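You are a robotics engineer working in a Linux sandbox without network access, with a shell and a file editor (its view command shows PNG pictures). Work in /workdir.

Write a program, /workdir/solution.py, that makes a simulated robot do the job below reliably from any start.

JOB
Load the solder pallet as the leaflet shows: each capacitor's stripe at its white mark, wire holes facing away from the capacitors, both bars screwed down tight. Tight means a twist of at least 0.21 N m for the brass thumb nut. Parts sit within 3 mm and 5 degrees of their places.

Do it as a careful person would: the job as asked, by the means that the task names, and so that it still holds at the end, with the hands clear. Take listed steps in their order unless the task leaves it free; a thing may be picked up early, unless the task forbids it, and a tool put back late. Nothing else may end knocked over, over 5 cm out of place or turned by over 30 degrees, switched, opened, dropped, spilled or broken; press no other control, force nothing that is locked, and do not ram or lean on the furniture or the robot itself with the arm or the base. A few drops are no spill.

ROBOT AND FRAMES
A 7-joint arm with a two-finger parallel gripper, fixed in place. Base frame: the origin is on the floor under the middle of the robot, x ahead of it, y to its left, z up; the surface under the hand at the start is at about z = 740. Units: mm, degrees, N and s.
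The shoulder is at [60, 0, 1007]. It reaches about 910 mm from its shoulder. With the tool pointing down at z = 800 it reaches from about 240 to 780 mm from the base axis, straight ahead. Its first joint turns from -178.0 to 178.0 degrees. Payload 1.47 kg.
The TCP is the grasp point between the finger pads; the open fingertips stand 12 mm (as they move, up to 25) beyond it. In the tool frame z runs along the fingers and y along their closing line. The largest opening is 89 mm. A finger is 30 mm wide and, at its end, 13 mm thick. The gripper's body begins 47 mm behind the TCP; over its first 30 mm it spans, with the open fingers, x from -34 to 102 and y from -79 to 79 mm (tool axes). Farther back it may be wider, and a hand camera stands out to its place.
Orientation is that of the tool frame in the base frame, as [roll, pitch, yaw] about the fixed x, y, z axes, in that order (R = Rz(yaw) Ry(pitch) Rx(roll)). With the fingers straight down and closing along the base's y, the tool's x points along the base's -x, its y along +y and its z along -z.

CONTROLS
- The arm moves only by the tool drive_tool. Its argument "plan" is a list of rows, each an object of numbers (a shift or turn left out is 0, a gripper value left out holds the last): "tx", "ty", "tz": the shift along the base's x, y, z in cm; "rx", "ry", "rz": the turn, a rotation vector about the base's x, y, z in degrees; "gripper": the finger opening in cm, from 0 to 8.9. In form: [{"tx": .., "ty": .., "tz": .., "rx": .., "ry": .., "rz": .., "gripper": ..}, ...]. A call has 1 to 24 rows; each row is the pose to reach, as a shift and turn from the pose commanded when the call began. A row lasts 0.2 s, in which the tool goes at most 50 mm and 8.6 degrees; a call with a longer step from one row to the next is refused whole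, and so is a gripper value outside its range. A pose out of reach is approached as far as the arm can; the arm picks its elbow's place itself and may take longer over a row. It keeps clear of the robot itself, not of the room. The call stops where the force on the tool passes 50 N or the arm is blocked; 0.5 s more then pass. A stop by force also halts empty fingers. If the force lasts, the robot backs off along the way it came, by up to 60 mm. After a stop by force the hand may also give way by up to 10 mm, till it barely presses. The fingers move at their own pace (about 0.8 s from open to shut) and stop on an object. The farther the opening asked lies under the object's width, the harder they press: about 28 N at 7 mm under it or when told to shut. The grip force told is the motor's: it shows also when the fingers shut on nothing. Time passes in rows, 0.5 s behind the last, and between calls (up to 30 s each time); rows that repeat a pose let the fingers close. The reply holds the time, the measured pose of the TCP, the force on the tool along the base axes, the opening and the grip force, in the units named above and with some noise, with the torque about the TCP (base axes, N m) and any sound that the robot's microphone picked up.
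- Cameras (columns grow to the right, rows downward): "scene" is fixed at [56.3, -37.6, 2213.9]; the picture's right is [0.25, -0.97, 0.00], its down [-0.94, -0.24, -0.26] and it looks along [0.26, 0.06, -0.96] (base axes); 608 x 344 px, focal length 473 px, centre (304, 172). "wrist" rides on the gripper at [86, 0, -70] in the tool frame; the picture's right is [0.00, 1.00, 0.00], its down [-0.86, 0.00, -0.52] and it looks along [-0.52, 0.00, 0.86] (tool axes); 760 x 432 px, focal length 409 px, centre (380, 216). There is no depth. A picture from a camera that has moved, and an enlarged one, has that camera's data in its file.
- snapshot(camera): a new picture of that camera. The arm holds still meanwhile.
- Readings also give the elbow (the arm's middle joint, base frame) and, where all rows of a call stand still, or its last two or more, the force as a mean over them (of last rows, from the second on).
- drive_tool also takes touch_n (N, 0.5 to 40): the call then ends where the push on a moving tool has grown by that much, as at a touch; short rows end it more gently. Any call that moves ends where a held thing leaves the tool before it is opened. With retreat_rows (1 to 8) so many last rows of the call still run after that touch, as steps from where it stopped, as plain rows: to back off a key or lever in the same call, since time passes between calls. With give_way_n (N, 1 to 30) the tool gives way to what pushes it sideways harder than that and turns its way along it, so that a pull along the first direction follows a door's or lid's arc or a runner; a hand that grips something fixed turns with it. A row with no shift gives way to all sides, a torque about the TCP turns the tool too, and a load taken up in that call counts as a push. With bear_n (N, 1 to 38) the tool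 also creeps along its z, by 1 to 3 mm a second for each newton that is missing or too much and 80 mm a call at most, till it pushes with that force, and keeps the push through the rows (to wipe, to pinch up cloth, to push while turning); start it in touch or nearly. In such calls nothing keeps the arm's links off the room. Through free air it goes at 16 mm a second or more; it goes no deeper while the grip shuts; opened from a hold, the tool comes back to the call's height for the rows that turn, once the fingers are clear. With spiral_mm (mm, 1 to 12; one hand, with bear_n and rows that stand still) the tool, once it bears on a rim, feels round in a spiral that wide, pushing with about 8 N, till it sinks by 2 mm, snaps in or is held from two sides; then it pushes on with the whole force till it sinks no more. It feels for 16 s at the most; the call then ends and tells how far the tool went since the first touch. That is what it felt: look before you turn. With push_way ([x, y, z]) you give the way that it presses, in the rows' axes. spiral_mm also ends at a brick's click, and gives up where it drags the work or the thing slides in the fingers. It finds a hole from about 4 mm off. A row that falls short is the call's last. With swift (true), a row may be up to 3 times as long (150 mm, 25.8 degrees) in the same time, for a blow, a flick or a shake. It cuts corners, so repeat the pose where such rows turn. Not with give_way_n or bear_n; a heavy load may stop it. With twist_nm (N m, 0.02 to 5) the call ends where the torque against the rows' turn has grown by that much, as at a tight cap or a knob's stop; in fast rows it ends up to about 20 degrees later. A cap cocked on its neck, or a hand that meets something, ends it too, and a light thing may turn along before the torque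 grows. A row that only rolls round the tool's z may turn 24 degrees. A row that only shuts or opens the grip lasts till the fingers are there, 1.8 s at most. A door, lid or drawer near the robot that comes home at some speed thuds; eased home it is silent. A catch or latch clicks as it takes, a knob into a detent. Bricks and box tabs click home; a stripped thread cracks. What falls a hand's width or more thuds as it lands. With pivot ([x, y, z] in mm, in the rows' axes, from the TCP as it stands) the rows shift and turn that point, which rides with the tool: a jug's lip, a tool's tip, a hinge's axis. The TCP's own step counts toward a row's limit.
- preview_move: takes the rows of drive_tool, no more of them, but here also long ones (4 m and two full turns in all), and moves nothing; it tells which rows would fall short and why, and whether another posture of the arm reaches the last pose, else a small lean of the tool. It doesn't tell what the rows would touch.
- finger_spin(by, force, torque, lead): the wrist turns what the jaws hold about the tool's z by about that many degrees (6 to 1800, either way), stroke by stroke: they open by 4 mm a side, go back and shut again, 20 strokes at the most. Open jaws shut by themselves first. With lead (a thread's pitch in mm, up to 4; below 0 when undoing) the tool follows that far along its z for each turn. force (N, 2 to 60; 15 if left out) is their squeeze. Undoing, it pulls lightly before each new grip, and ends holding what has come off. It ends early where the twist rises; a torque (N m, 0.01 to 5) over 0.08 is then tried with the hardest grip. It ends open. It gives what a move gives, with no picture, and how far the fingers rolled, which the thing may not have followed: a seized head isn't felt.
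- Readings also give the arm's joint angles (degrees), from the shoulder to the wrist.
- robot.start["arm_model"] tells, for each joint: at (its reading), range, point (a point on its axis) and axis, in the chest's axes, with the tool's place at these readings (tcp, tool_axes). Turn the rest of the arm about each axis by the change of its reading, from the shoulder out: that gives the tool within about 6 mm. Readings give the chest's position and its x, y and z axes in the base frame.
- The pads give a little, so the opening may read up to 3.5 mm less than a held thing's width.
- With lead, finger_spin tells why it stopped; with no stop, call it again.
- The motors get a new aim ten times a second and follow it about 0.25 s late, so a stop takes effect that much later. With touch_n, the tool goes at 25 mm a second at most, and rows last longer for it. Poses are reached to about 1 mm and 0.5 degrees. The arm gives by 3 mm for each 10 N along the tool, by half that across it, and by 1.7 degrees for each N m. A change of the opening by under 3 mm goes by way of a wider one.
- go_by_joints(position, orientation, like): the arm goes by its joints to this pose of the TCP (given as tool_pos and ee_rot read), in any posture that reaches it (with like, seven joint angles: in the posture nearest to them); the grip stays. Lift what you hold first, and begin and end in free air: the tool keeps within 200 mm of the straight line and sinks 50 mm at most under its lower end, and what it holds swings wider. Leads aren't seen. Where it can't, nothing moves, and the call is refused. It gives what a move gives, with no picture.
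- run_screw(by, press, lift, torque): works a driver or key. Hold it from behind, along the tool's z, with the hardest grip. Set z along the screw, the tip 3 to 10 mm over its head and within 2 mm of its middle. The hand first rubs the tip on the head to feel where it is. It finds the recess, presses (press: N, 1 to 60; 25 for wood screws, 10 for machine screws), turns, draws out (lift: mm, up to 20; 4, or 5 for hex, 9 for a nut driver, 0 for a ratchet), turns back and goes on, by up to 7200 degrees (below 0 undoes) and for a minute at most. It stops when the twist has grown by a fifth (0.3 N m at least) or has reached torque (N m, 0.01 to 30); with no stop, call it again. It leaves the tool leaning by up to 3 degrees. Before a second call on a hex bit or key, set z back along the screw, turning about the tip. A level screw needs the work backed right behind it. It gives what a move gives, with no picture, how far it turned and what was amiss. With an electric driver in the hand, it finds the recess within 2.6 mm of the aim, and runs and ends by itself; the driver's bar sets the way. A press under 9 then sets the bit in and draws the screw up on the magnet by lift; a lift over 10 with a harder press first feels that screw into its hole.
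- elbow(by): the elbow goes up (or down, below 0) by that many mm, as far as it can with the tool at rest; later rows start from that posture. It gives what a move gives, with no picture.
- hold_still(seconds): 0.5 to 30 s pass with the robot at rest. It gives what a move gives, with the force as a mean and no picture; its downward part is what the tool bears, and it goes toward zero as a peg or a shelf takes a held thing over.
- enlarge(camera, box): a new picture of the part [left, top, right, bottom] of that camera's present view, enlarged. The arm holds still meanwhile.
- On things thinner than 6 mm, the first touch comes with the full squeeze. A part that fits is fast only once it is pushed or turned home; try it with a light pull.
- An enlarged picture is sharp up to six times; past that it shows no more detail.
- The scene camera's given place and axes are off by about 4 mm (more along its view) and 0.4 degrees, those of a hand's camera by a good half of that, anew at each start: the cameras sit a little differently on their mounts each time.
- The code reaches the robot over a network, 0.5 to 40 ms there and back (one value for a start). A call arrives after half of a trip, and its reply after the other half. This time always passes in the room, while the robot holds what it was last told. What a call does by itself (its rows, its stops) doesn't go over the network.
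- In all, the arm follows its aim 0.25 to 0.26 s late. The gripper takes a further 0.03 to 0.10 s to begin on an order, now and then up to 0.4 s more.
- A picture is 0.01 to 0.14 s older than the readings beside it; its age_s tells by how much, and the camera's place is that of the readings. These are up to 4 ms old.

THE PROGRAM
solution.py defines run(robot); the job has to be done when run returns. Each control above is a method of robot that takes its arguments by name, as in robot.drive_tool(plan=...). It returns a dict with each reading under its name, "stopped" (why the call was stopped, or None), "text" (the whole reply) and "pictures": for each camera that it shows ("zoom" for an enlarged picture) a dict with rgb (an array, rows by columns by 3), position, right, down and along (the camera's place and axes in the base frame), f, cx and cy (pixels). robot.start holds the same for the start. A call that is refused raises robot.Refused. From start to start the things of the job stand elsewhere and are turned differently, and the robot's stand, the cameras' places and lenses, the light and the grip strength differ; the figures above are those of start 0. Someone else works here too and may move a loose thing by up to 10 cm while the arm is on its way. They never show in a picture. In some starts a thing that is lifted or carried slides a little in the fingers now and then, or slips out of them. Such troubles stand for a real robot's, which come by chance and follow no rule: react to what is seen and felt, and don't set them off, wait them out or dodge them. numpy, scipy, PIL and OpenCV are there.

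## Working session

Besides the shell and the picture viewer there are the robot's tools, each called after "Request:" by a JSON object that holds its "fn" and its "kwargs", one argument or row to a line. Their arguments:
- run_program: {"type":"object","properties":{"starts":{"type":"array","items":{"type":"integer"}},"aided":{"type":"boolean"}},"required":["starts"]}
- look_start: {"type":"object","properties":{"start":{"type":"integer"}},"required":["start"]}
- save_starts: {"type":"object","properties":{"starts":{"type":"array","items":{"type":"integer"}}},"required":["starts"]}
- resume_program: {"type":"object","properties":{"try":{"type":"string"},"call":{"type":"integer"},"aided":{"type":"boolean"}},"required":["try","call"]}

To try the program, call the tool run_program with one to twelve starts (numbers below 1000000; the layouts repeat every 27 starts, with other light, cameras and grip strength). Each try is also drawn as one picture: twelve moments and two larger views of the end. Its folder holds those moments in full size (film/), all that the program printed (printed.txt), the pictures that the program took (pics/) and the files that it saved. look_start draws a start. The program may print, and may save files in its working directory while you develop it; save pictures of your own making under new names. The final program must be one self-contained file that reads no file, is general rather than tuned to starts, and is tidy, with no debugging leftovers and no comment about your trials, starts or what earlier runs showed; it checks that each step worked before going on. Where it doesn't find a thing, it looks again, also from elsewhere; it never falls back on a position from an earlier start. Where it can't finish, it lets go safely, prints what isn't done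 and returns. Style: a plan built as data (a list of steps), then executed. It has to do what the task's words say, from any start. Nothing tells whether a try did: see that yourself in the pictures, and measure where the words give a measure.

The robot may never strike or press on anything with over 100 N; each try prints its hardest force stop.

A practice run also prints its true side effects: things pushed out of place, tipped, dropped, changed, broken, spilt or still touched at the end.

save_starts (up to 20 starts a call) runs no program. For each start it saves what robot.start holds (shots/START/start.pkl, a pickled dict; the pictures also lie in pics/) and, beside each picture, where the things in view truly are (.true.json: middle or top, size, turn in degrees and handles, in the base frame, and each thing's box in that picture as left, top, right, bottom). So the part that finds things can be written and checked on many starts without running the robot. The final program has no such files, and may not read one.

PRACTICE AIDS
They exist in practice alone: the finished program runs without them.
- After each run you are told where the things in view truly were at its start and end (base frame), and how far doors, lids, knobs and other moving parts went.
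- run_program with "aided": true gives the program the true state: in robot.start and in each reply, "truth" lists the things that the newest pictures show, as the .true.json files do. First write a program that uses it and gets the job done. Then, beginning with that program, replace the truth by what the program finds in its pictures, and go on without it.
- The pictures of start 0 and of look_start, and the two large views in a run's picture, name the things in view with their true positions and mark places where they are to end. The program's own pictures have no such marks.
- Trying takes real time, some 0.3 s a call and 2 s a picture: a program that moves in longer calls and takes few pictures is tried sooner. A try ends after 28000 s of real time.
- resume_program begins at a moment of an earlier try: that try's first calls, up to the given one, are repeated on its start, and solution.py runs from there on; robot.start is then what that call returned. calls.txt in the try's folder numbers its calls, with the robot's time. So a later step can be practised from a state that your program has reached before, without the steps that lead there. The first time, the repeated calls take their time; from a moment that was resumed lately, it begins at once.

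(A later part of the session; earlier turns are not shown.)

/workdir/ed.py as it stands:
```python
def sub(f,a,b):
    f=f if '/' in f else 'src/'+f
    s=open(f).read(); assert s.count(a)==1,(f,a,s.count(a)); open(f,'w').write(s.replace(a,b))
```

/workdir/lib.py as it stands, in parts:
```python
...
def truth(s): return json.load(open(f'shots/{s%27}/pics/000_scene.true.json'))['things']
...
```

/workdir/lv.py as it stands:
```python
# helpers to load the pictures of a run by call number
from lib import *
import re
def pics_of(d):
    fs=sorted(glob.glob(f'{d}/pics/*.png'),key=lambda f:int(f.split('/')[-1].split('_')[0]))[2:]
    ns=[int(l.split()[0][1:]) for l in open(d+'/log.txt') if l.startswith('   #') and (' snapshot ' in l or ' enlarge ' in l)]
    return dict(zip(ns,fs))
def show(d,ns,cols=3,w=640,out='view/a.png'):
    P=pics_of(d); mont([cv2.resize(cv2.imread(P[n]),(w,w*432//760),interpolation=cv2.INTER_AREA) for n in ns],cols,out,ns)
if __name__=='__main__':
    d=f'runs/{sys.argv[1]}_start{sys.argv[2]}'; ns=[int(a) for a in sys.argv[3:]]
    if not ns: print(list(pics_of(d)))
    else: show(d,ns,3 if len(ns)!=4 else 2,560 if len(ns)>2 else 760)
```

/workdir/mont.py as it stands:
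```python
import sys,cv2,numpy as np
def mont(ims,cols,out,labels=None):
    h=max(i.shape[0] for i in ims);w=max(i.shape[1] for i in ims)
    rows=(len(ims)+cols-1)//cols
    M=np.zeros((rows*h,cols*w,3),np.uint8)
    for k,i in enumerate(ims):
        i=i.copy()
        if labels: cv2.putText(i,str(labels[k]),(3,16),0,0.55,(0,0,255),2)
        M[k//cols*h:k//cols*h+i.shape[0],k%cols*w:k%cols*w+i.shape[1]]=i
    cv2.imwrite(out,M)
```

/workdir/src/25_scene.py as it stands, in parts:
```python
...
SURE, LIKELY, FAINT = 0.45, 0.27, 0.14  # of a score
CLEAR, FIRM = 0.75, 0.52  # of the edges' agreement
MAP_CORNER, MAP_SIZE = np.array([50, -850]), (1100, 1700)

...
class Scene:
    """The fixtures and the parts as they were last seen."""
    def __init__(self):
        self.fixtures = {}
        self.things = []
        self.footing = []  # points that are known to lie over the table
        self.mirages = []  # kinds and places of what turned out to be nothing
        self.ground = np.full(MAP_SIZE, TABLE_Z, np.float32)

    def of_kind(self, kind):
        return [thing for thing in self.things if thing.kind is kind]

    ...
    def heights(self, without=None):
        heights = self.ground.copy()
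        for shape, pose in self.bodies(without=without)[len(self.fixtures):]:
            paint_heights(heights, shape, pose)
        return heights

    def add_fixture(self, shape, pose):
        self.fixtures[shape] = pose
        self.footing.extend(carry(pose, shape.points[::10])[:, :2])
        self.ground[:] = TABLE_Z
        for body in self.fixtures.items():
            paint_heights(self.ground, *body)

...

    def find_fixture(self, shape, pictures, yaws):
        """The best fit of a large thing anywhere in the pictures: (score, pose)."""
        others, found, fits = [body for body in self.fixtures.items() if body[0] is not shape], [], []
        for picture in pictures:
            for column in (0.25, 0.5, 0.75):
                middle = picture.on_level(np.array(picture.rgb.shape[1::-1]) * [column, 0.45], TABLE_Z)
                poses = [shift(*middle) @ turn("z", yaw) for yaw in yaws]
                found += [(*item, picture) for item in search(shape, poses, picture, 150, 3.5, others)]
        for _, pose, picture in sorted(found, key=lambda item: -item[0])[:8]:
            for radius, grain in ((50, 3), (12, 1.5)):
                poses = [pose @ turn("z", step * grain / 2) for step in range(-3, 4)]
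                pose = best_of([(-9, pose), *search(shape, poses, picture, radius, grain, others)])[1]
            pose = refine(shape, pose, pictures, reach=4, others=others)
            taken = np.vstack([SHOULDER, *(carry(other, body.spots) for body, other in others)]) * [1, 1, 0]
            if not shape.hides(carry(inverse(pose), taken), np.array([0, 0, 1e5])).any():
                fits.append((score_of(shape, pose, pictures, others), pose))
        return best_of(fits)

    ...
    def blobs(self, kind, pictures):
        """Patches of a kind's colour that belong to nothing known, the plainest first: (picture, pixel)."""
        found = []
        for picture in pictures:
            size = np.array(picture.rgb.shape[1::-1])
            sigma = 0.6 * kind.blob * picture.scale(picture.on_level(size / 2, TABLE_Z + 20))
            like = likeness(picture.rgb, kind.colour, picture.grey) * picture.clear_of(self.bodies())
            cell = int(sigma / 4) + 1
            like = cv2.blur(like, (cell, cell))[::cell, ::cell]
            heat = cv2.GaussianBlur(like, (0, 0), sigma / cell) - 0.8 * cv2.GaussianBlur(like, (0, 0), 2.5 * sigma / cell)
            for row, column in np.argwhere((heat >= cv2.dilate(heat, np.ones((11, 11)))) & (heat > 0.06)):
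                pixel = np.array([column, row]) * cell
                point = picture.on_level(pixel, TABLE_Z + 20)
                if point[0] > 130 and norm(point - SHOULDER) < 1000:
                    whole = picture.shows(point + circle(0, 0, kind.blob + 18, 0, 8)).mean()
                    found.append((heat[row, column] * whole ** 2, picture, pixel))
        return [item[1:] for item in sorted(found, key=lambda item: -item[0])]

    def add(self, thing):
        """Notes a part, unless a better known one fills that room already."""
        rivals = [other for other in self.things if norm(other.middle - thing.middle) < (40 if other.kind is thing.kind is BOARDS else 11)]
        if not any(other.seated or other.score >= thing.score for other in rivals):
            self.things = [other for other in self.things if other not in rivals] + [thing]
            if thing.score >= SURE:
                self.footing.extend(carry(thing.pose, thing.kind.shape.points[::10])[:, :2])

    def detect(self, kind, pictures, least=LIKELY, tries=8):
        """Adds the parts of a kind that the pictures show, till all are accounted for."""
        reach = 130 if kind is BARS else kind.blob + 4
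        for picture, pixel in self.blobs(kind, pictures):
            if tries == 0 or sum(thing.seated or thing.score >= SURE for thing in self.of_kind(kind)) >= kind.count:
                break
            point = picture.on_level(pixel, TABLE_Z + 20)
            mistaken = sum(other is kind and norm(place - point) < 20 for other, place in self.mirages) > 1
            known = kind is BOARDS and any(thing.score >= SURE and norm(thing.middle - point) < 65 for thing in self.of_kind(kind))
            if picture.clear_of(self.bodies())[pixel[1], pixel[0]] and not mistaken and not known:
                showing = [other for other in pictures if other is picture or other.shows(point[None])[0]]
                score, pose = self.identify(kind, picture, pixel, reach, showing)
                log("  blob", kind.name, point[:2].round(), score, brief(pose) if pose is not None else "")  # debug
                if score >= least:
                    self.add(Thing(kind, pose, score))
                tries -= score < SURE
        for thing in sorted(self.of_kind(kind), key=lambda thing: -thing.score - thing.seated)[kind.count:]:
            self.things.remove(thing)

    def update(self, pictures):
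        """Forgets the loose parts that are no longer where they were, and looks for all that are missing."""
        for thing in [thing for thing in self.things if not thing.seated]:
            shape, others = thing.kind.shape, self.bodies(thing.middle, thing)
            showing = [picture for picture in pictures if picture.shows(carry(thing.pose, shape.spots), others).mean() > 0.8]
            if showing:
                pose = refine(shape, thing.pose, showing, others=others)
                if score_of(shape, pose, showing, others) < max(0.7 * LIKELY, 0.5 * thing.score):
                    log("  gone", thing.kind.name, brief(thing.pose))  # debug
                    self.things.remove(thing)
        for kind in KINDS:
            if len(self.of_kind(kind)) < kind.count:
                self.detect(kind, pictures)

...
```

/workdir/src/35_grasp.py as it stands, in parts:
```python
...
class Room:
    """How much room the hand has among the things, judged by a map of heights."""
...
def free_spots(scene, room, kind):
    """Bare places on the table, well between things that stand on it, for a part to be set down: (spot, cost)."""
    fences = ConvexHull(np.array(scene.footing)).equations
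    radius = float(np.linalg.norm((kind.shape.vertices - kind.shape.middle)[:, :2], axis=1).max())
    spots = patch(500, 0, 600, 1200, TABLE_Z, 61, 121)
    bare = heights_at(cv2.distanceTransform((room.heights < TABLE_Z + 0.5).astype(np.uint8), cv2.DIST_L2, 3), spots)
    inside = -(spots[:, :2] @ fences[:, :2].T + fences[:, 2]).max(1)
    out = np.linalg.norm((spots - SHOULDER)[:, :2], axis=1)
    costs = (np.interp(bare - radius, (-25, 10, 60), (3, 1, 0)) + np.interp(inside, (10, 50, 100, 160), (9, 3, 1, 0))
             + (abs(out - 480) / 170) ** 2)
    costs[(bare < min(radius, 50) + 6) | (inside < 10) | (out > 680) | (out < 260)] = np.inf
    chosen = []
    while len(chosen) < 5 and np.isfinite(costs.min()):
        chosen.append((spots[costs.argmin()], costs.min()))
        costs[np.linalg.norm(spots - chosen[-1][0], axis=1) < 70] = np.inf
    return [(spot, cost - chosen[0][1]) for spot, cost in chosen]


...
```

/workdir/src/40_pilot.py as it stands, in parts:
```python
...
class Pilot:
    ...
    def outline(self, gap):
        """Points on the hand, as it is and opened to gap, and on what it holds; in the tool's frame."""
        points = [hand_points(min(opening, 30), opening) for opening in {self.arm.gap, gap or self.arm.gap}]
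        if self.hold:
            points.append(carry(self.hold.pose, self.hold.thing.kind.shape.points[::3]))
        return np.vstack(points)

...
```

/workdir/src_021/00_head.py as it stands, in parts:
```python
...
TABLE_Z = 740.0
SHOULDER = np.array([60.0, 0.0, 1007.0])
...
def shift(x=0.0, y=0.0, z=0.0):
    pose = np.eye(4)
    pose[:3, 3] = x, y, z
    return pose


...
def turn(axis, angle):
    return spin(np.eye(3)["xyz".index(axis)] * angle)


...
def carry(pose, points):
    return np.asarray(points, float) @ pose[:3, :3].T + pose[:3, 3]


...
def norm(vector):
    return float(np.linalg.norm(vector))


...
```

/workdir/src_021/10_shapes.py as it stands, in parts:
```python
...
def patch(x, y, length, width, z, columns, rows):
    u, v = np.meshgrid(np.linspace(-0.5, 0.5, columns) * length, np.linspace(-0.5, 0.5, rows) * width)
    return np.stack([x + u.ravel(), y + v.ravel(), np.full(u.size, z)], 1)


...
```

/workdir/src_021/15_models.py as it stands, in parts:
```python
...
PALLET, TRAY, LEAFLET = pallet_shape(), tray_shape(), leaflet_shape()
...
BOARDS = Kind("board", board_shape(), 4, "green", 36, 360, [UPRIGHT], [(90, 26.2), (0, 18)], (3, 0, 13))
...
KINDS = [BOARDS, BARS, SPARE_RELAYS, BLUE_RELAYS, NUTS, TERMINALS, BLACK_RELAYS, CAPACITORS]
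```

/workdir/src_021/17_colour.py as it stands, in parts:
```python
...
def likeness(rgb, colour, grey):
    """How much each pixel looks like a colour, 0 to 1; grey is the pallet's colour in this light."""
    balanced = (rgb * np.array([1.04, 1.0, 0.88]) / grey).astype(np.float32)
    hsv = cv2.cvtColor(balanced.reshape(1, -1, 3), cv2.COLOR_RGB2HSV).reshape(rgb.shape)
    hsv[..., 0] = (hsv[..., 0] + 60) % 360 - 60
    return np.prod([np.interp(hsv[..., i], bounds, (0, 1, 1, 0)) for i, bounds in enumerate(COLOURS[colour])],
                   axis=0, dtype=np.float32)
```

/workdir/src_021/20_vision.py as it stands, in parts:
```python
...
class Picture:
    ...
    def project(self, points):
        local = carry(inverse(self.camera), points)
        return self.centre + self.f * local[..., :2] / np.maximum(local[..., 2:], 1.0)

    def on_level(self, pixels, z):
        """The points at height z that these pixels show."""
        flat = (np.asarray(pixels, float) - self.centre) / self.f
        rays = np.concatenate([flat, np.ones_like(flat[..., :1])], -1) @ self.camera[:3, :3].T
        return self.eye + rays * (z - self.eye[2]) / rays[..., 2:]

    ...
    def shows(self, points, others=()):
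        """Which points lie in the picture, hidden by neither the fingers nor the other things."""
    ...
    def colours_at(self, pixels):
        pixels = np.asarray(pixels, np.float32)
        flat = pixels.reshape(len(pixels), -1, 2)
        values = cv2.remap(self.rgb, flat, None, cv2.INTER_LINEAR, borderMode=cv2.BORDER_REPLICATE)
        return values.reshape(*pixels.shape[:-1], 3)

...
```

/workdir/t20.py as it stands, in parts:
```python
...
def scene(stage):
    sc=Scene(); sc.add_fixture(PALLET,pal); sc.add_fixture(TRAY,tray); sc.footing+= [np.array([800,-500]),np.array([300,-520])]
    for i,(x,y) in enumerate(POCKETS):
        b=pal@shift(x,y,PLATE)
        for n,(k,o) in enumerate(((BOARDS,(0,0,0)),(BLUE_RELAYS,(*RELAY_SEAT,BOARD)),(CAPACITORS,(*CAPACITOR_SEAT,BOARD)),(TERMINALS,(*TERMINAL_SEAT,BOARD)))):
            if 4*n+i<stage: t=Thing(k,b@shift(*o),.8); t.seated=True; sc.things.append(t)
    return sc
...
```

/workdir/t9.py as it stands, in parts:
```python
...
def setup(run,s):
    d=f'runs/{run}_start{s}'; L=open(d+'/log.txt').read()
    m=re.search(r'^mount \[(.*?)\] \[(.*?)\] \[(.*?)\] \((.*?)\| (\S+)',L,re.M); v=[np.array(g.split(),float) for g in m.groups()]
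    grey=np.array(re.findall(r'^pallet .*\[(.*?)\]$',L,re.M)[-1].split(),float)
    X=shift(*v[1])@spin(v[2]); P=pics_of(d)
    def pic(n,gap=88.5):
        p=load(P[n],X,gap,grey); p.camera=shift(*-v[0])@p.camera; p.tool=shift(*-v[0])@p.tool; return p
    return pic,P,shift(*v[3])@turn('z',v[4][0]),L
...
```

View /workdir/runs/026_start138/film.png

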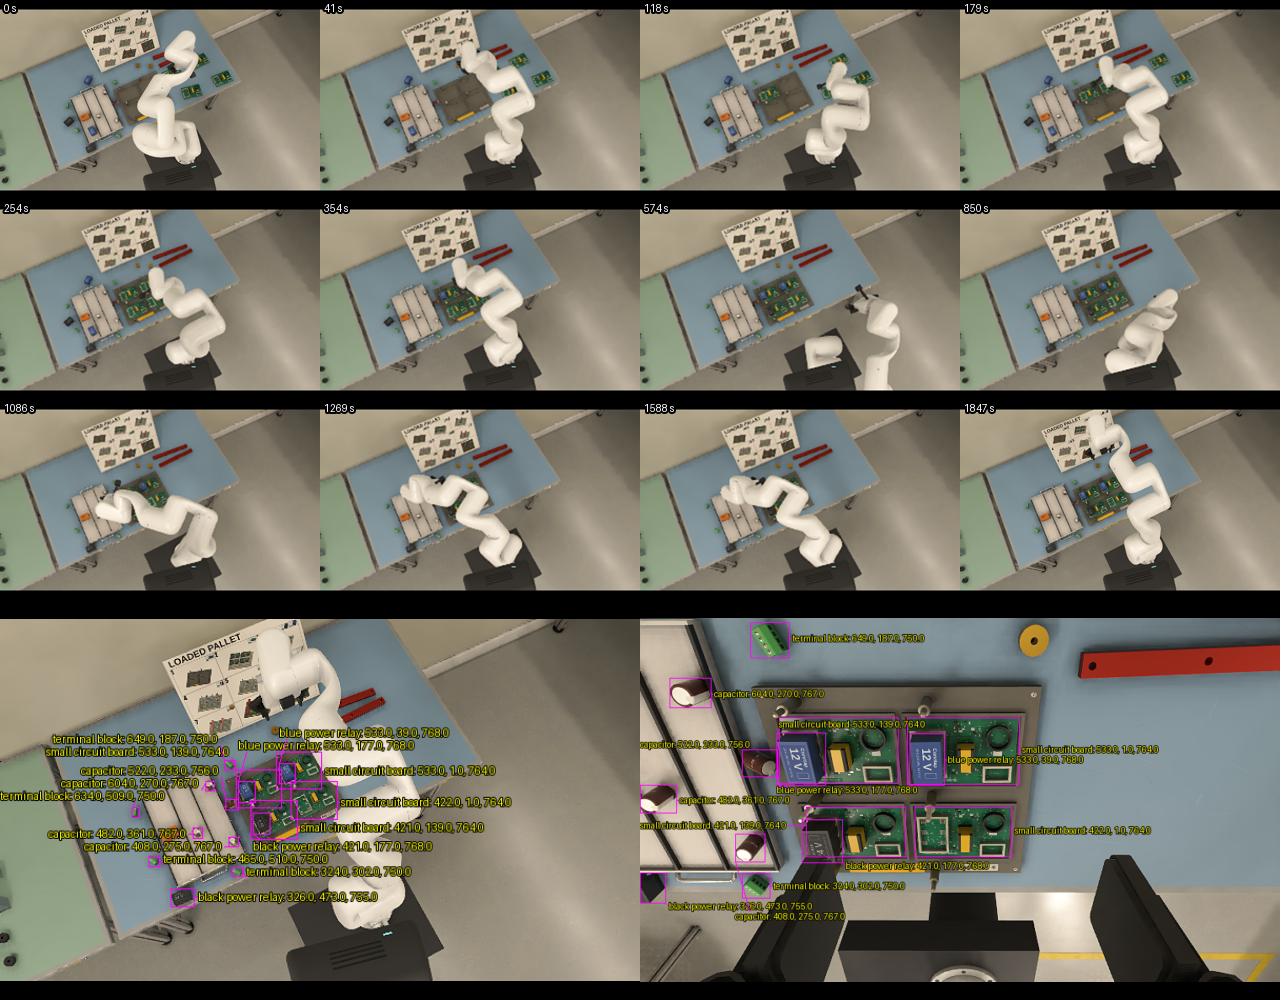

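```bash
cd /workdir && cat t9.py t17.py lib.py; cat src/17_colour.py; sed -n 1,120p src/20_vision.py
```

```text
from lv import *
import re
def setup(run,s):
    d=f'runs/{run}_start{s}'; L=open(d+'/log.txt').read()
    m=re.search(r'^mount \[(.*?)\] \[(.*?)\] \[(.*?)\] \((.*?)\| (\S+)',L,re.M); v=[np.array(g.split(),float) for g in m.groups()]
    grey=np.array(re.findall(r'^pallet .*\[(.*?)\]$',L,re.M)[-1].split(),float)
    X=shift(*v[1])@spin(v[2]); P=pics_of(d)
    def pic(n,gap=88.5):
        p=load(P[n],X,gap,grey); p.camera=shift(*-v[0])@p.camera; p.tool=shift(*-v[0])@p.tool; return p
    return pic,P,shift(*v[3])@turn('z',v[4][0]),L
if __name__=='__main__':
  ims=[]
  for s in (44,49):
    pic,P,pal,L=setup('018',s)
    m=re.findall(r'fixture False \S+ \((.*?)\| (\S+)',L)[-1]; T=shift(*map(float,m[0].split()))@turn('z',float(m[1]))@turn('x',60)
    u,v=np.meshgrid(np.arange(-220,220,.6),np.arange(200,-10,-.6)); pts=carry(T,np.stack([u,v,0*u],-1))
    best=np.zeros(u.shape+(3,),np.float32)
    for n in list(P)[2:6]:
        p=pic(n); ok=p.shows(pts.reshape(-1,3)).reshape(u.shape); c=p.colours_at(p.project(pts)); best[ok]=c[ok]
    im=best[:,:,::-1].astype(np.uint8).copy()
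    for x in range(-200,201,50): cv2.putText(im,str(x),(int((x+220)/.6)-10,345),0,.4,(255,0,255)); cv2.line(im,(int((x+220)/.6),325),(int((x+220)/.6),335),(255,0,255))
    for y in range(0,200,25): cv2.putText(im,'-'+str(y),(0,int((200-y)/.6)+4),0,.4,(255,0,255))
    ims.append(im)
  cv2.imwrite('view/a.png',np.hstack(ims))
# offline survey on the overview pictures of a run
from t9 import *
log=lambda *a:None
import lib; lib.log=log
for s in sys.argv[2:]:
    s=int(s); pic,P,pal,L=setup(sys.argv[1],s); ns=list(P)
    first=[i for i,n in enumerate(ns) if n>int(re.findall(r'#(\d+)',L[:L.index('STEP find the parts')])[-1])][0]
    ps=[pic(n) for n in ns[first:first+6]]
    sc=Scene(); sc.add_fixture(PALLET,pal); t=time.time(); o=''
    for shape in (TRAY,LEAFLET):
        score,pose=sc.find_fixture(shape,ps,range(-102,-77,6)); o+=' %.2f %s e%.2f'%(score,brief(inverse(pal)@pose),edge_agreement(shape,pose,ps))
        if score>.35: sc.add_fixture(shape,pose)
    sc.update(ps)
    print(s,o,'%.0fs'%(time.time()-t))
    print('   ',[(k.name[:7],[round(t.score,2) for t in sc.of_kind(k)]) for k in KINDS])
    print('    tray follow',[round(edge_agreement(TRAY,refine(TRAY,sc.fixtures[TRAY],[p],others=sc.bodies()[3:]),[p],sc.bodies()[3:]),2) for p in ps])
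    for t in truth(s):
        d=min(norm(np.array(t['centre'])-th.middle) for th in sc.things)
        if d>4 and max(t['size'])<250: print('    miss',t['name'],t['centre'],t['tilt'],round(d,1))
import numpy as np,cv2,json,glob,sys,time
__name__,_n='__offline__',__name__
for f in sorted(glob.glob('src/*.py')): exec(compile(open(f).read(),f,'exec'))
__name__=_n
from mont import mont
MOUNT=np.eye(4); MOUNT[:3,:3]=np.array([[0,1,0],[-.855,0,-.518],[-.518,0,.855]]).T; MOUNT[:3,3]=[85.5,0,-70]
def load(f,X=np.eye(4),gap=88.5,grey=None):
    d=json.load(open(f[:-4]+'.json')); d['rgb']=cv2.imread(f)[:,:,::-1]
    p=Picture(d,np.eye(4),gap); p.camera=p.told@X; p.name=f
    p.tool=p.told@inverse(MOUNT)
    if grey is not None: p.grey=grey
    return p
def draw(p,items,k=1,crop=None,r=14):
    im=cv2.imread(p.name) if hasattr(p,'name') else p.rgb[:,:,::-1].astype(np.uint8)
    im=cv2.resize(im,None,fx=k,fy=k,interpolation=cv2.INTER_CUBIC); al=[np.zeros((0,2))]
    for sh,T in items:
        P,_=p.edges_of(sh,T); uv=(p.project(P)+.5)*k-.5; al.append(uv)
        for u,v in uv: cv2.circle(im,(int(u*16),int(v*16)),r,(255,0,255),-1,cv2.LINE_AA,4)
    if crop and len(np.vstack(al)):
        al=np.vstack(al); a=np.maximum(al.min(0)-crop,0).astype(int); b=(al.max(0)+crop).astype(int); im=im[a[1]:b[1],a[0]:b[0]]
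    return im
def truth(s): return json.load(open(f'shots/{s%27}/pics/000_scene.true.json'))['things']
STARTS=(0,1,3,6,7,15,17,22,24,37,40,48)
def files(s,kind='wrist',run='009'): return sorted(glob.glob(f'runs/{run}_start{s}/pics/*{kind}.png'))
def agreement(*a): return edge_agreement(*a),colour_agreement(*a)


# ---------------------------------------------------------------- pictures and matching

# Hue, saturation and brightness of each colour, as (none, full, full, none); the pallet's brightness is 1.
ANY = (-999, -998, 998, 999)
COLOURS = {
    "grey": (ANY, (-2, -1, 0.25, 0.35), (0.5, 0.7, 1.4, 1.7)),
    "pale": (ANY, (-2, -1, 0.17, 0.25), (0.9, 1.25, 98, 99)),
    "metal": (ANY, (-2, -1, 0.17, 0.25), (0.5, 0.8, 98, 99)),
    "plain": (ANY, (-2, -1, 0.22, 0.33), ANY),
    "dark": (ANY, ANY, (-2, -1, 0.7, 1.0)),
    "black": (ANY, (-2, -1, 0.22, 0.35), (-2, -1, 0.75, 1.15)),
    "red": ((-25, -12, 12, 20), (0.3, 0.5, 2, 3), (0.3, 0.5, 98, 99)),
    "maroon": ((-45, -25, 22, 36), (0.07, 0.17, 0.6, 0.75), (-2, -1, 1.2, 1.7)),
    "orange": ((10, 17, 31, 37), (0.35, 0.5, 2, 3), (0.5, 0.9, 98, 99)),
    "yellow": ((26, 34, 62, 75), (0.3, 0.5, 2, 3), ANY),
    "lime": ((85, 100, 130, 144), (0.12, 0.3, 2, 3), ANY),
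    "green": ((85, 100, 160, 180), (0.1, 0.28, 2, 3), ANY),
    "blue": ((206, 214, 240, 260), (0.17, 0.36, 2, 3), ANY),
}


def likeness(rgb, colour, grey):
    """How much each pixel looks like a colour, 0 to 1; grey is the pallet's colour in this light."""
    balanced = (rgb * np.array([1.04, 1.0, 0.88]) / grey).astype(np.float32)
    hsv = cv2.cvtColor(balanced.reshape(1, -1, 3), cv2.COLOR_RGB2HSV).reshape(rgb.shape)
    hsv[..., 0] = (hsv[..., 0] + 60) % 360 - 60
    return np.prod([np.interp(hsv[..., i], bounds, (0, 1, 1, 0)) for i, bounds in enumerate(COLOURS[colour])],
                   axis=0, dtype=np.float32)


def finger_shape(gap):
    shape = Shape(50, -99)
    for side in (-1, 1):
        shape.box(0, side * (gap / 2 + 7.5), 33, 14.5, -45, fingertip(gap) + 0.5, False)
        shape.box(0, side * (gap / 2 + 16), 36, 30, -45, fingertip(gap) - 33, False)
    return shape


class Picture:
    """A picture with its camera's pose, and the hand as it stood when it was taken."""

    def __init__(self, data, tool, gap):
        self.rgb = cv2.GaussianBlur(np.asarray(data["rgb"], np.float32), (0, 0), 0.6)
        self.f, self.centre = data["f"], np.array([data["cx"], data["cy"]]) - 0.5
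        self.told = shift(*data["position"])
        self.told[:3, :3] = Rotation.from_matrix(np.stack([data["right"], data["down"], data["along"]], 1)).as_matrix()
        self.reading, self.fingers = tool, finger_shape(gap)
        self.camera, self.tool = self.told, tool
        self.grey = np.full(3, 110.0)

    @property
    def eye(self):
        return self.camera[:3, 3]

    def project(self, points):
        local = carry(inverse(self.camera), points)
        return self.centre + self.f * local[..., :2] / np.maximum(local[..., 2:], 1.0)

    def on_level(self, pixels, z):
        """The points at height z that these pixels show."""
        flat = (np.asarray(pixels, float) - self.centre) / self.f
        rays = np.concatenate([flat, np.ones_like(flat[..., :1])], -1) @ self.camera[:3, :3].T
        return self.eye + rays * (z - self.eye[2]) / rays[..., 2:]

    def scale(self, points):
        """Pixels for each mm at these points."""
        return self.f / np.maximum((np.asarray(points) - self.eye) @ self.camera[:3, 2], 1.0)

    def shows(self, points, others=()):
        """Which points lie in the picture, hidden by neither the fingers nor the other things."""
        if others is None:
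            return np.ones(len(points), bool)
        pixels = self.project(points)
        seen = ((pixels > 3) & (pixels < np.array(self.rgb.shape[1::-1]) - 4)).all(1)
        for shape, pose in [(self.fingers, self.tool), *others]:
            back = inverse(pose)
            seen[seen] = ~shape.hides(carry(back, points[seen]), carry(back, self.eye), 0.3)
        return seen

    def clear_of(self, others):
        """A mask of the picture without the fingers and the other things."""
        mask = np.ones(self.rgb.shape[:2], np.float32)
        for shape, pose in [(self.fingers, self.tool), *others]:
            for solid in (solid for solid in shape.solids if solid[:, 2].max() > shape.deck):
                pixels = self.project(carry(pose, solid)).clip(-2e4, 2e4)
                cv2.fillConvexPoly(mask, cv2.convexHull(np.rint(pixels).astype(np.int32)), 0)
        return cv2.erode(mask, np.ones((3, 3)))

    def colours_at(self, pixels):
        pixels = np.asarray(pixels, np.float32)
        flat = pixels.reshape(len(pixels), -1, 2)
        values = cv2.remap(self.rgb, flat, None, cv2.INTER_LINEAR, borderMode=cv2.BORDER_REPLICATE)
        return values.reshape(*pixels.shape[:-1], 3)

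    def edges_of(self, shape, pose, others=()):
        """The visible edge points of a thing (base frame) and their normals in the picture."""
        eye = carry(inverse(pose), self.eye)
        points, tangents = shape.edges_from(eye)
        keep = ~shape.hides(points, eye)
        points, tangents = carry(pose, points[keep]), tangents[keep] @ pose[:3, :3].T
        along = self.project(points + tangents) - self.project(points)
        keep = self.shows(points, others) & (np.linalg.norm(along, axis=1) > 0.3 * self.scale(points))
        return points[keep], unit(along[keep])[:, ::-1] * [-1, 1]

    def spots_of(self, shape, pose, others=()):
        """The coloured spots of a thing that are seen, and not just grazed (base frame), and their colours."""
        eye = carry(inverse(pose), self.eye)
        keep = ~shape.hides(shape.spots + 2 * unit(eye - shape.spots), eye, 0.5)
        points, colours = carry(pose, shape.spots[keep]), shape.colours[keep]
        keep = self.shows(points, others)
        return points[keep], colours[keep]


def steps_across(picture, points, normals, reach):
    """For each edge point the four plainest colour steps along its normal: offsets (mm), strengths."""
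    scale = picture.scale(points)
    stride = max(0.7, reach * float(np.median(scale)) / 18)
    half = int(reach * np.median(scale) / stride) + 4
    offsets = np.arange(-half, half + 1) * stride
    sideways = np.linspace(-1, 1, 5)[:, None] * np.clip(0.4 * scale, 1.0, 3.0)[:, None, None] * (normals[:, None, ::-1] * [-1, 1])
    pixels = (picture.project(points)[:, None, None] + offsets[:, None, None] * normals[:, None, None] + sideways[:, None])
    profile = picture.colours_at(pixels).mean(2)
    step = np.linalg.norm(profile[:, 2:] - profile[:, :-2], axis=2) / (2 * min(stride, 1.5))
    step /= profile[:, 1:-1].mean(2) + 0.5 * picture.grey.mean()
    before, peak, after = step[:, :-2], step[:, 1:-1], step[:, 2:]
    place = offsets[2:-2] + stride * (0.5 * (after - before) / (2 * peak - before - after + 1e-9)).clip(-1, 1)
    strength = np.where((peak >= before) & (peak > after), peak ** 2 / (peak ** 2 + 0.035 ** 2), 0)
    best = np.argsort(-strength, 1)[:, :4]
    return np.take_along_axis(place, best, 1) / scale[:, None], np.take_along_axis(strength, best, 1)


def sight_normals(picture, points, normals):
    """The directions in the room in which a shift of a point moves it along its normal in the picture."""
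    flat = (picture.project(points) - picture.centre) / picture.f
    return np.column_stack([normals, -(normals * flat).sum(1)]) @ picture.camera[:3, :3].T


def solve_steps(jacobian, offsets, strengths, start, spread, widths):
    """The change of the unknowns that lays the edges on the colour steps, narrowing in on them."""
    change = np.zeros(len(spread))
    prior = np.diag(1 / np.maximum(spread, 1e-4) ** 2)
    for width in widths:
        misses = offsets - (jacobian @ change)[:, None]
        weights = strengths * np.exp(-0.5 * (misses / width) ** 2)
        weights /= weights.sum(1, keepdims=True) + 0.25
        weighted = jacobian.T / (8 * width ** 2)
        change += np.linalg.solve((weighted * weights.sum(1)) @ jacobian + prior,
                                  weighted @ (weights * misses).sum(1) - prior @ (start + change))
```

```bash
cd /workdir && export OMP_NUM_THREADS=1 OPENBLAS_NUM_THREADS=1; cat > t35.py <<'EOF'
from t9 import *
import lib; lib.log=lambda *a:None
def survey_pics(run,s):
    pic,P,pal,L=setup(run,s); ns=list(P)
    first=[i for i,n in enumerate(ns) if n>int(re.findall(r'#(\d+)',L[:L.index('STEP find the parts')])[-1])][0]
    return [pic(n) for n in ns[first:first+6]],pal,L
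def all_runs(runs=('021','025','026')):
    return [(d.split('/')[1][:3],int(d.split('start')[1])) for r in runs for d in sorted(glob.glob(f'runs/{r}_start*'))]
if __name__=='__main__':
  ims=[];labs=[]
  for run,s in all_runs():
    ps,pal,L=survey_pics(run,s)
    def hsv(pts):
        out=[]
        for p in ps:
            ok=p.shows(pts); 
            if ok.any(): out.append(p.colours_at(p.project(pts[ok])))
        c=np.vstack(out); b=(c*np.array([1.04,1,.88])/ps[0].grey).astype(np.float32)
        return cv2.cvtColor(b[None],cv2.COLOR_RGB2HSV)[0]
    a=hsv(patch(pal[0,3]+100,pal[1,3]-400,200,300,740,20,20)); b=hsv(patch(pal[0,3]-260,pal[1,3],100,900,740,10,40))
    f=lambda a:' '.join('%.0f-%.0f'%tuple(np.percentile(a[:,i]*k,(25,75))) for i,k in enumerate((1,100,100)))
    print(run,s,'mat',f(a),'| off',f(b),'| bluish off %.3f'%np.mean((abs(b[:,0]-203)<20)&(b[:,1]>.12)))
    if s in (138,114,132,121):
        im=np.zeros((400,700,3),np.uint8); u,v=np.meshgrid(np.arange(700),np.arange(400)); pts=np.stack([900-2*v,750-2*u,740+0*u],-1).astype(float)
        for p in ps:
            ok=p.shows(pts.reshape(-1,3)).reshape(u.shape); im[ok]=p.colours_at(p.project(pts))[ok][:,::-1]
        ims.append(im); labs.append(str(s))
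  mont(ims,2,'view/a.png',labs)
EOF
python t35.py
```

```text
021 104 mat 144-202 23-27 135-163 | off 52-59 6-8 53-160 | bluish off 0.000
021 106 mat 136-202 24-36 110-143 | off 42-50 4-8 53-153 | bluish off 0.000
021 107 mat 127-200 24-59 116-154 | off 54-61 7-8 31-166 | bluish off 0.004
021 110 mat 144-203 24-36 136-162 | off 48-55 6-7 141-181 | bluish off 0.000
021 111 mat 144-202 24-27 119-157 | off 50-57 7-9 23-149 | bluish off 0.000
021 112 mat 145-203 25-41 118-155 | off 47-52 6-8 148-170 | bluish off 0.000
021 117 mat 141-203 25-46 116-144 | off 53-60 5-7 136-163 | bluish off 0.000
021 118 mat 197-200 23-24 131-147 | off 50-56 6-9 48-147 | bluish off 0.000
021 130 mat 142-203 24-48 108-151 | off 46-52 6-8 138-165 | bluish off 0.000
021 61 mat 144-204 26-32 115-145 | off 50-62 4-6 64-174 | bluish off 0.000
021 90 mat 141-204 26-49 116-152 | off 51-58 5-7 127-173 | bluish off 0.000
021 91 mat 195-198 23-24 138-155 | off 51-56 7-10 52-153 | bluish off 0.000
025 103 mat 143-203 25-48 120-168 | off 49-55 6-8 160-185 | bluish off 0.000
025 109 mat 152-202 24-27 123-150 | off 52-58 6-7 153-180 | bluish off 0.000
025 113 mat 145-201 25-33 152-197 | off 51-57 6-8 34-199 | bluish off 0.000
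025 114 mat 145-200 23-25 120-143 | off 52-59 6-8 45-138 | bluish off 0.000
025 115 mat 146-201 24-27 130-161 | off 55-63 5-7 61-171 | bluish off 0.000
025 116 mat 148-202 24-27 110-138 | off 47-52 6-8 116-149 | bluish off 0.000
025 119 mat 138-202 25-41 123-161 | off 50-57 5-7 57-177 | bluish off 0.000
025 120 mat 100-201 24-54 124-159 | off 51-58 7-9 25-152 | bluish off 0.000
025 121 mat 145-201 24-27 114-146 | off 51-57 7-8 30-173 | bluish off 0.000
025 123 mat 149-202 25-27 123-154 | off 51-56 6-8 140-158 | bluish off 0.000
025 61 mat 144-204 26-31 115-145 | off 49-61 4-6 61-174 | bluish off 0.000
025 91 mat 195-197 23-24 137-155 | off 52-58 8-10 51-152 | bluish off 0.000
026 122 mat 126-203 25-51 99-132 | off 55-62 5-7 125-146 | bluish off 0.000
026 124 mat 133-203 25-45 110-141 | off 47-56 6-9 51-161 | bluish off 0.000
026 125 mat 145-201 24-28 119-145 | off 49-58 4-7 67-158 | bluish off 0.000
026 126 mat 147-201 24-32 124-152 | off 53-61 6-8 27-161 | bluish off 0.000
026 127 mat 145-201 23-36 119-154 | off 51-55 7-8 145-163 | bluish off 0.000
026 128 mat 141-202 23-44 123-160 | off 50-56 7-9 33-182 | bluish off 0.000
026 129 mat 148-201 24-27 125-156 | off 55-61 6-8 31-164 | bluish off 0.000
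026 132 mat 142-202 24-38 122-151 | off 48-54 6-12 25-155 | bluish off 0.000
026 135 mat 120-203 25-38 120-157 | off 53-61 5-9 27-166 | bluish off 0.000
026 138 mat 145-203 24-31 124-177 | off 53-59 6-9 34-189 | bluish off 0.000
026 139 mat 142-203 26-41 118-151 | off 55-63 6-8 131-160 | bluish off 0.000
026 157 mat 140-203 25-42 123-167 | off 52-58 6-7 148-179 | bluish off 0.000
```

View /workdir/view/a.png

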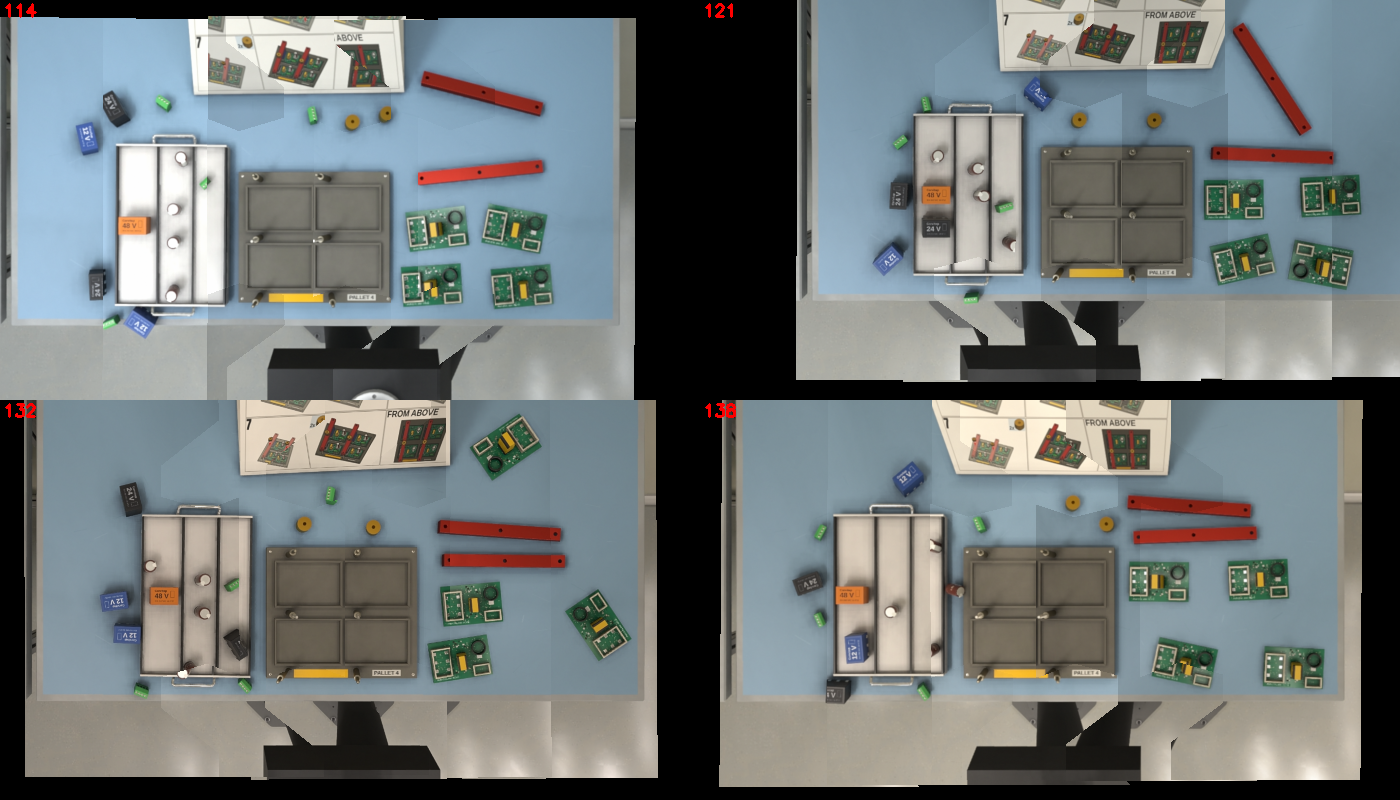

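```bash
cd /workdir && export OMP_NUM_THREADS=1 OPENBLAS_NUM_THREADS=1; cp -r src src_026 && grep -n "footing" src/*.py t2*.py | cut -c1-140; python - <<'EOF'
from ed import sub
sub('17_colour.py','''    "blue": ((206''','''    "mat": ((178, 188, 210, 218), (0.11, 0.17, 0.36, 0.46), (0.5, 0.7, 98, 99)),
    "blue": ((206''')
sub('25_scene.py','''        self.footing = []  # points that are known to lie over the table
''','''        self.mat = None  # the outline of as much of the table's mat as has been seen
''')
sub('25_scene.py','''        self.footing.extend(carry(pose, shape.points[::10])[:, :2])
''','')
sub('25_scene.py','''            if thing.score >= SURE:
                self.footing.extend(carry(thing.pose, thing.kind.shape.points[::10])[:, :2])
''','')
sub('25_scene.py','''    def find_fixture(self''','''    def extend_mat(self, pictures):
        """Adds what the pictures show of the mat to its outline."""
        points = [self.mat.points[self.mat.vertices] if self.mat else carry(self.fixtures[PALLET], PALLET.vertices)[:, :2]]
        for picture in pictures:
            like = cv2.morphologyEx(likeness(picture.rgb[::3, ::3], "mat", picture.grey), cv2.MORPH_OPEN, np.ones((7, 7)))
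            points.append(picture.on_level(3 * np.argwhere(like > 0.5)[:, ::-1], TABLE_Z)[:, :2])
        self.mat = ConvexHull(np.vstack(points))

    def inland(self, points):
        """How far points lie inside the mat's outline."""
        return -(points[..., :2] @ self.mat.equations[:, :2].T + self.mat.equations[:, 2]).max(-1)

    def find_fixture(self''')
sub('25_scene.py','''                if point[0] > 130 and norm(point - SHOULDER) < 1000:''','''                if self.inland(point) > -BORDER - kind.blob and norm(point - SHOULDER) < 1000:''')
sub('25_scene.py','''                if score >= least:
''','''                if score >= least and self.inland(carry(pose, kind.shape.middle)) > -BORDER:
''')
sub('25_scene.py','''MAP_CORNER, MAP_SIZE''','''BORDER = 16.0  # the table round its mat
MAP_CORNER, MAP_SIZE''')
sub('25_scene.py','''and looks for all that are missing."""
''','''and looks for all that are missing."""
        self.extend_mat(pictures)
''')
sub('35_grasp.py','''    """Bare places on the table, well between things that stand on it, for a part to be set down: (spot, cost)."""
    fences = ConvexHull(np.array(scene.footing)).equations
''','''    """Bare places on the table, well away from its edges, for a part to be set down: (spot, cost)."""
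''')
sub('35_grasp.py','''    inside = -(spots[:, :2] @ fences[:, :2].T + fences[:, 2]).max(1)
    out = np.linalg.norm((spots - SHOULDER)[:, :2], axis=1)
''','''    inside, out = scene.inland(spots), np.linalg.norm((spots - SHOULDER)[:, :2], axis=1)
''')
sub('35_grasp.py','''np.interp(inside, (10, 50, 100, 160), (9, 3, 1, 0))''','''np.interp(inside, (30, 70, 120, 180), (9, 3, 1, 0))''')
sub('35_grasp.py','''(inside < 10)''','''(inside < 30)''')
EOF
cat > t36.py <<'EOF'
# offline survey with the mat outline
from t35 import *
ims=[];labs=[]
for run,s in all_runs()[int(sys.argv[1])::2]:
    ps,pal,L=survey_pics(run,s); sc=Scene(); sc.add_fixture(PALLET,pal); t=time.time()
    for flag,shape in (('True',TRAY),('False',LEAFLET)):
        m=re.findall(r'fixture '+flag+r' \S+ \((.*?)\| (\S+)',L)[-1]; sc.add_fixture(shape,shift(*map(float,m[0].split()))@turn('z',float(m[1])))
    sc.update(ps); h=sc.mat.points[sc.mat.vertices]-pal[:2,3]
    o='%s %d mat %s %s %.0fs'%(run,s,h.min(0).round(),h.max(0).round(),time.time()-t)
    for k in KINDS:
        sco=[round(t.score,2) for t in sc.of_kind(k)]
        if len(sco)<k.count or min(sco)<SURE: o+=f' | {k.name} {sco}'
    for t in truth(s):
        d=min(norm(np.array(t['centre'])-th.middle) for th in sc.things)
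        if d>6 and max(t['size'])<250: o+=f" | miss {t['name']} {t['centre']} {d:.0f}"
    o+=' least inland %.0f'%min(sc.inland(t.middle) for t in sc.things)
    room=Room(sc.heights()); o+=' spots '+str([tuple(int(v) for v in p[:2]) for p,c in free_spots(sc,room,BOARDS)][:3])
    print(o,flush=True)
EOF
(timeout 570 python t36.py 0 > /tmp/a1.txt 2>&1 &  timeout 570 python t36.py 1 > /tmp/a2.txt 2>&1; wait); cat /tmp/a1.txt /tmp/a2.txt | sed 's/np.float64//g'
```

```text
src/25_scene.py:83:        self.footing = []  # points that are known to lie over the table
src/25_scene.py:102:        self.footing.extend(carry(pose, shape.points[::10])[:, :2])
src/25_scene.py:189:                self.footing.extend(carry(thing.pose, thing.kind.shape.points[::10])[:, :2])
src/35_grasp.py:91:    fences = ConvexHull(np.array(scene.footing)).equations
t20.py:8:    sc=Scene(); sc.add_fixture(PALLET,pal); sc.add_fixture(TRAY,tray); sc.footing+= [np.array([800,-500]),np.array([300,-520])]
t21.py:4:sc=Scene(); sc.add_fixture(PALLET,pal); sc.add_fixture(TRAY,tray); sc.footing+= [np.array([800,-500]),np.array([300,-520])]
t22.py:5:sc=Scene(); sc.add_fixture(PALLET,pal); sc.add_fixture(TRAY,tray); sc.footing+= [np.array([800,-500]),np.array([300,-520])]
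t23.py:4:sc=Scene(); sc.add_fixture(PALLET,pal); sc.add_fixture(TRAY,tray); sc.footing+= [np.array([800,-500]),np.array([300,-520])]
021 104 mat [-165. -594.] [444. 594.] 9s | capacitor [0.63, 0.62, 0.63, 0.39] least inland 17 spots [(620, -79), (580, -180), (690, 250)]
021 107 mat [-164. -595.] [448. 592.] 8s least inland -7 spots [(680, -130), (670, -39), (700, -200)]
021 111 mat [-165. -595.] [446. 594.] 15s | capacitor [0.39, 0.74, 0.71, 0.73] | miss capacitor [522.0, 233.0, 756.0] 9 least inland 11 spots [(680, 100), (440, -330), (400, 579)]
021 117 mat [-165. -594.] [440. 595.] 8s least inland 36 spots [(730, -30), (530, -490), (430, 540)]
021 130 mat [-164. -593.] [445. 594.] 10s | capacitor [0.32, 0.77, 0.71, 0.68] | miss capacitor [579.0, 137.0, 755.0] 7 least inland 7 spots [(720, -160), (560, 450), (440, -420)]
021 90 mat [-165. -595.] [450. 595.] 7s least inland 36 spots [(730, -30), (530, -490), (430, 540)]
025 103 mat [-165. -594.] [448. 595.] 10s | capacitor [0.33, 0.79, 0.71, 0.7] | miss capacitor [579.0, 137.0, 755.0] 9 least inland 6 spots [(720, -160), (560, 450), (440, -420)]
025 113 mat [-165. -593.] [448. 595.] 8s least inland 17 spots [(520, 389), (710, 30), (390, 440)]
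025 115 mat [-165. -595.] [448. 594.] 6s least inland 4 spots [(630, -170), (630, -240), (670, 79)]
025 119 mat [-165. -593.] [447. 595.] 7s least inland 2 spots [(670, 70), (670, -19), (440, 459)]
025 121 mat [-164. -594.] [450. 594.] 6s | miss black power relay [451.0, 284.0, 767.0] 9 least inland -4 spots [(680, -249), (680, -79), (460, 440)]
025 61 mat [-165. -593.] [459. 595.] 7s least inland 5 spots [(630, -170), (630, -240), (670, 79)]
026 122 mat [-164. -595.] [446. 594.] 9s | miss black power relay [669.0, 332.0, 767.0] 7 least inland 2 spots [(720, -140), (720, 0), (540, 459)]
026 125 mat [-164. -592.] [451. 593.] 7s least inland 2 spots [(590, -30), (560, -220), (590, -420)]
026 127 mat [-165. -595.] [441. 594.] 7s least inland 3 spots [(730, 19), (470, 540), (480, -450)]
026 129 mat [-165. -593.] [451. 595.] 8s least inland 13 spots [(670, 60), (720, -119), (560, 440)]
026 135 mat [-165. -595.] [436. 594.] 7s least inland 3 spots [(670, -79), (390, -500), (390, 540)]
026 139 mat [-165. -595.] [446. 595.] 6s least inland 19 spots [(720, -19), (460, -540), (430, -280)]
021 106 mat [-164. -594.] [447. 594.] 9s | capacitor [0.69, 0.62, 0.39, 0.72] least inland 0 spots [(700, -220), (470, 540), (570, -420)]
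021 110 mat [-165. -595.] [441. 593.] 7s least inland 64 spots [(540, -400), (720, -130), (550, -470)]
021 112 mat [-165. -595.] [446. 594.] 7s least inland 19 spots [(720, -19), (460, -540), (430, -280)]
021 118 mat [-164. -594.] [442. 592.] 7s least inland 0 spots [(550, -160), (640, 30), (570, -229)]
021 61 mat [-165. -593.] [459. 595.] 8s least inland 4 spots [(630, -170), (630, -240), (670, 79)]
021 91 mat [-164. -595.] [447. 594.] 9s | bar [0.38, (0.58)] least inland 1 spots [(550, -160), (640, 30), (580, -249)]
025 109 mat [-164. -594.] [449. 592.] 11s | capacitor [0.56, 0.59, 0.39, 0.64] least inland 0 spots [(550, -300), (720, -140), (440, 490)]
025 114 mat [-164. -595.] [442. 595.] 7s least inland -2 spots [(640, -110), (630, 199), (630, -180)]
025 116 mat [-164. -593.] [439. 596.] 8s least inland 29 spots [(730, -110), (440, 490)]
025 120 mat [-165. -594.] [440. 594.] 7s least inland 8 spots [(680, 70), (700, -180), (390, -450)]
025 123 mat [-165. -592.] [443. 594.] 7s | miss terminal block [422.0, 283.0, 747.0] 8 least inland 31 spots [(720, 140), (480, -400), (550, -400)]
025 91 mat [-164. -595.] [446. 594.] 7s least inland 1 spots [(550, -160), (640, 30), (630, 210)]
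026 124 mat [-165. -594.] [445. 595.] 7s least inland 6 spots [(640, 49), (620, -119), (380, 509)]
026 126 mat [-165. -593.] [449. 593.] 7s least inland 6 spots [(390, -260), (580, -430), (390, 590)]
026 128 mat [-164. -593.] [438. 594.] 9s | capacitor [0.6, 0.65, 0.72, 0.36] least inland 5 spots [(690, -70), (680, 169), (390, 590)]
026 132 mat [-165. -595.] [437. 593.] 6s least inland 12 spots [(500, -320), (690, -59), (430, -320)]
026 138 mat [-165. -594.] [452. 595.] 11s | capacitor [0.38, 0.59, 0.55, 0.57] | miss capacitor [522.0, 233.0, 756.0] 11 least inland 12 spots [(680, 100), (440, -330), (400, 579)]
026 157 mat [-164. -595.] [445. 595.] 8s | capacitor [0.33, 0.59, 0.59, 0.54] | miss capacitor [579.0, 137.0, 755.0] 7 least inland 7 spots [(720, -160), (560, 450), (440, -420)]
```

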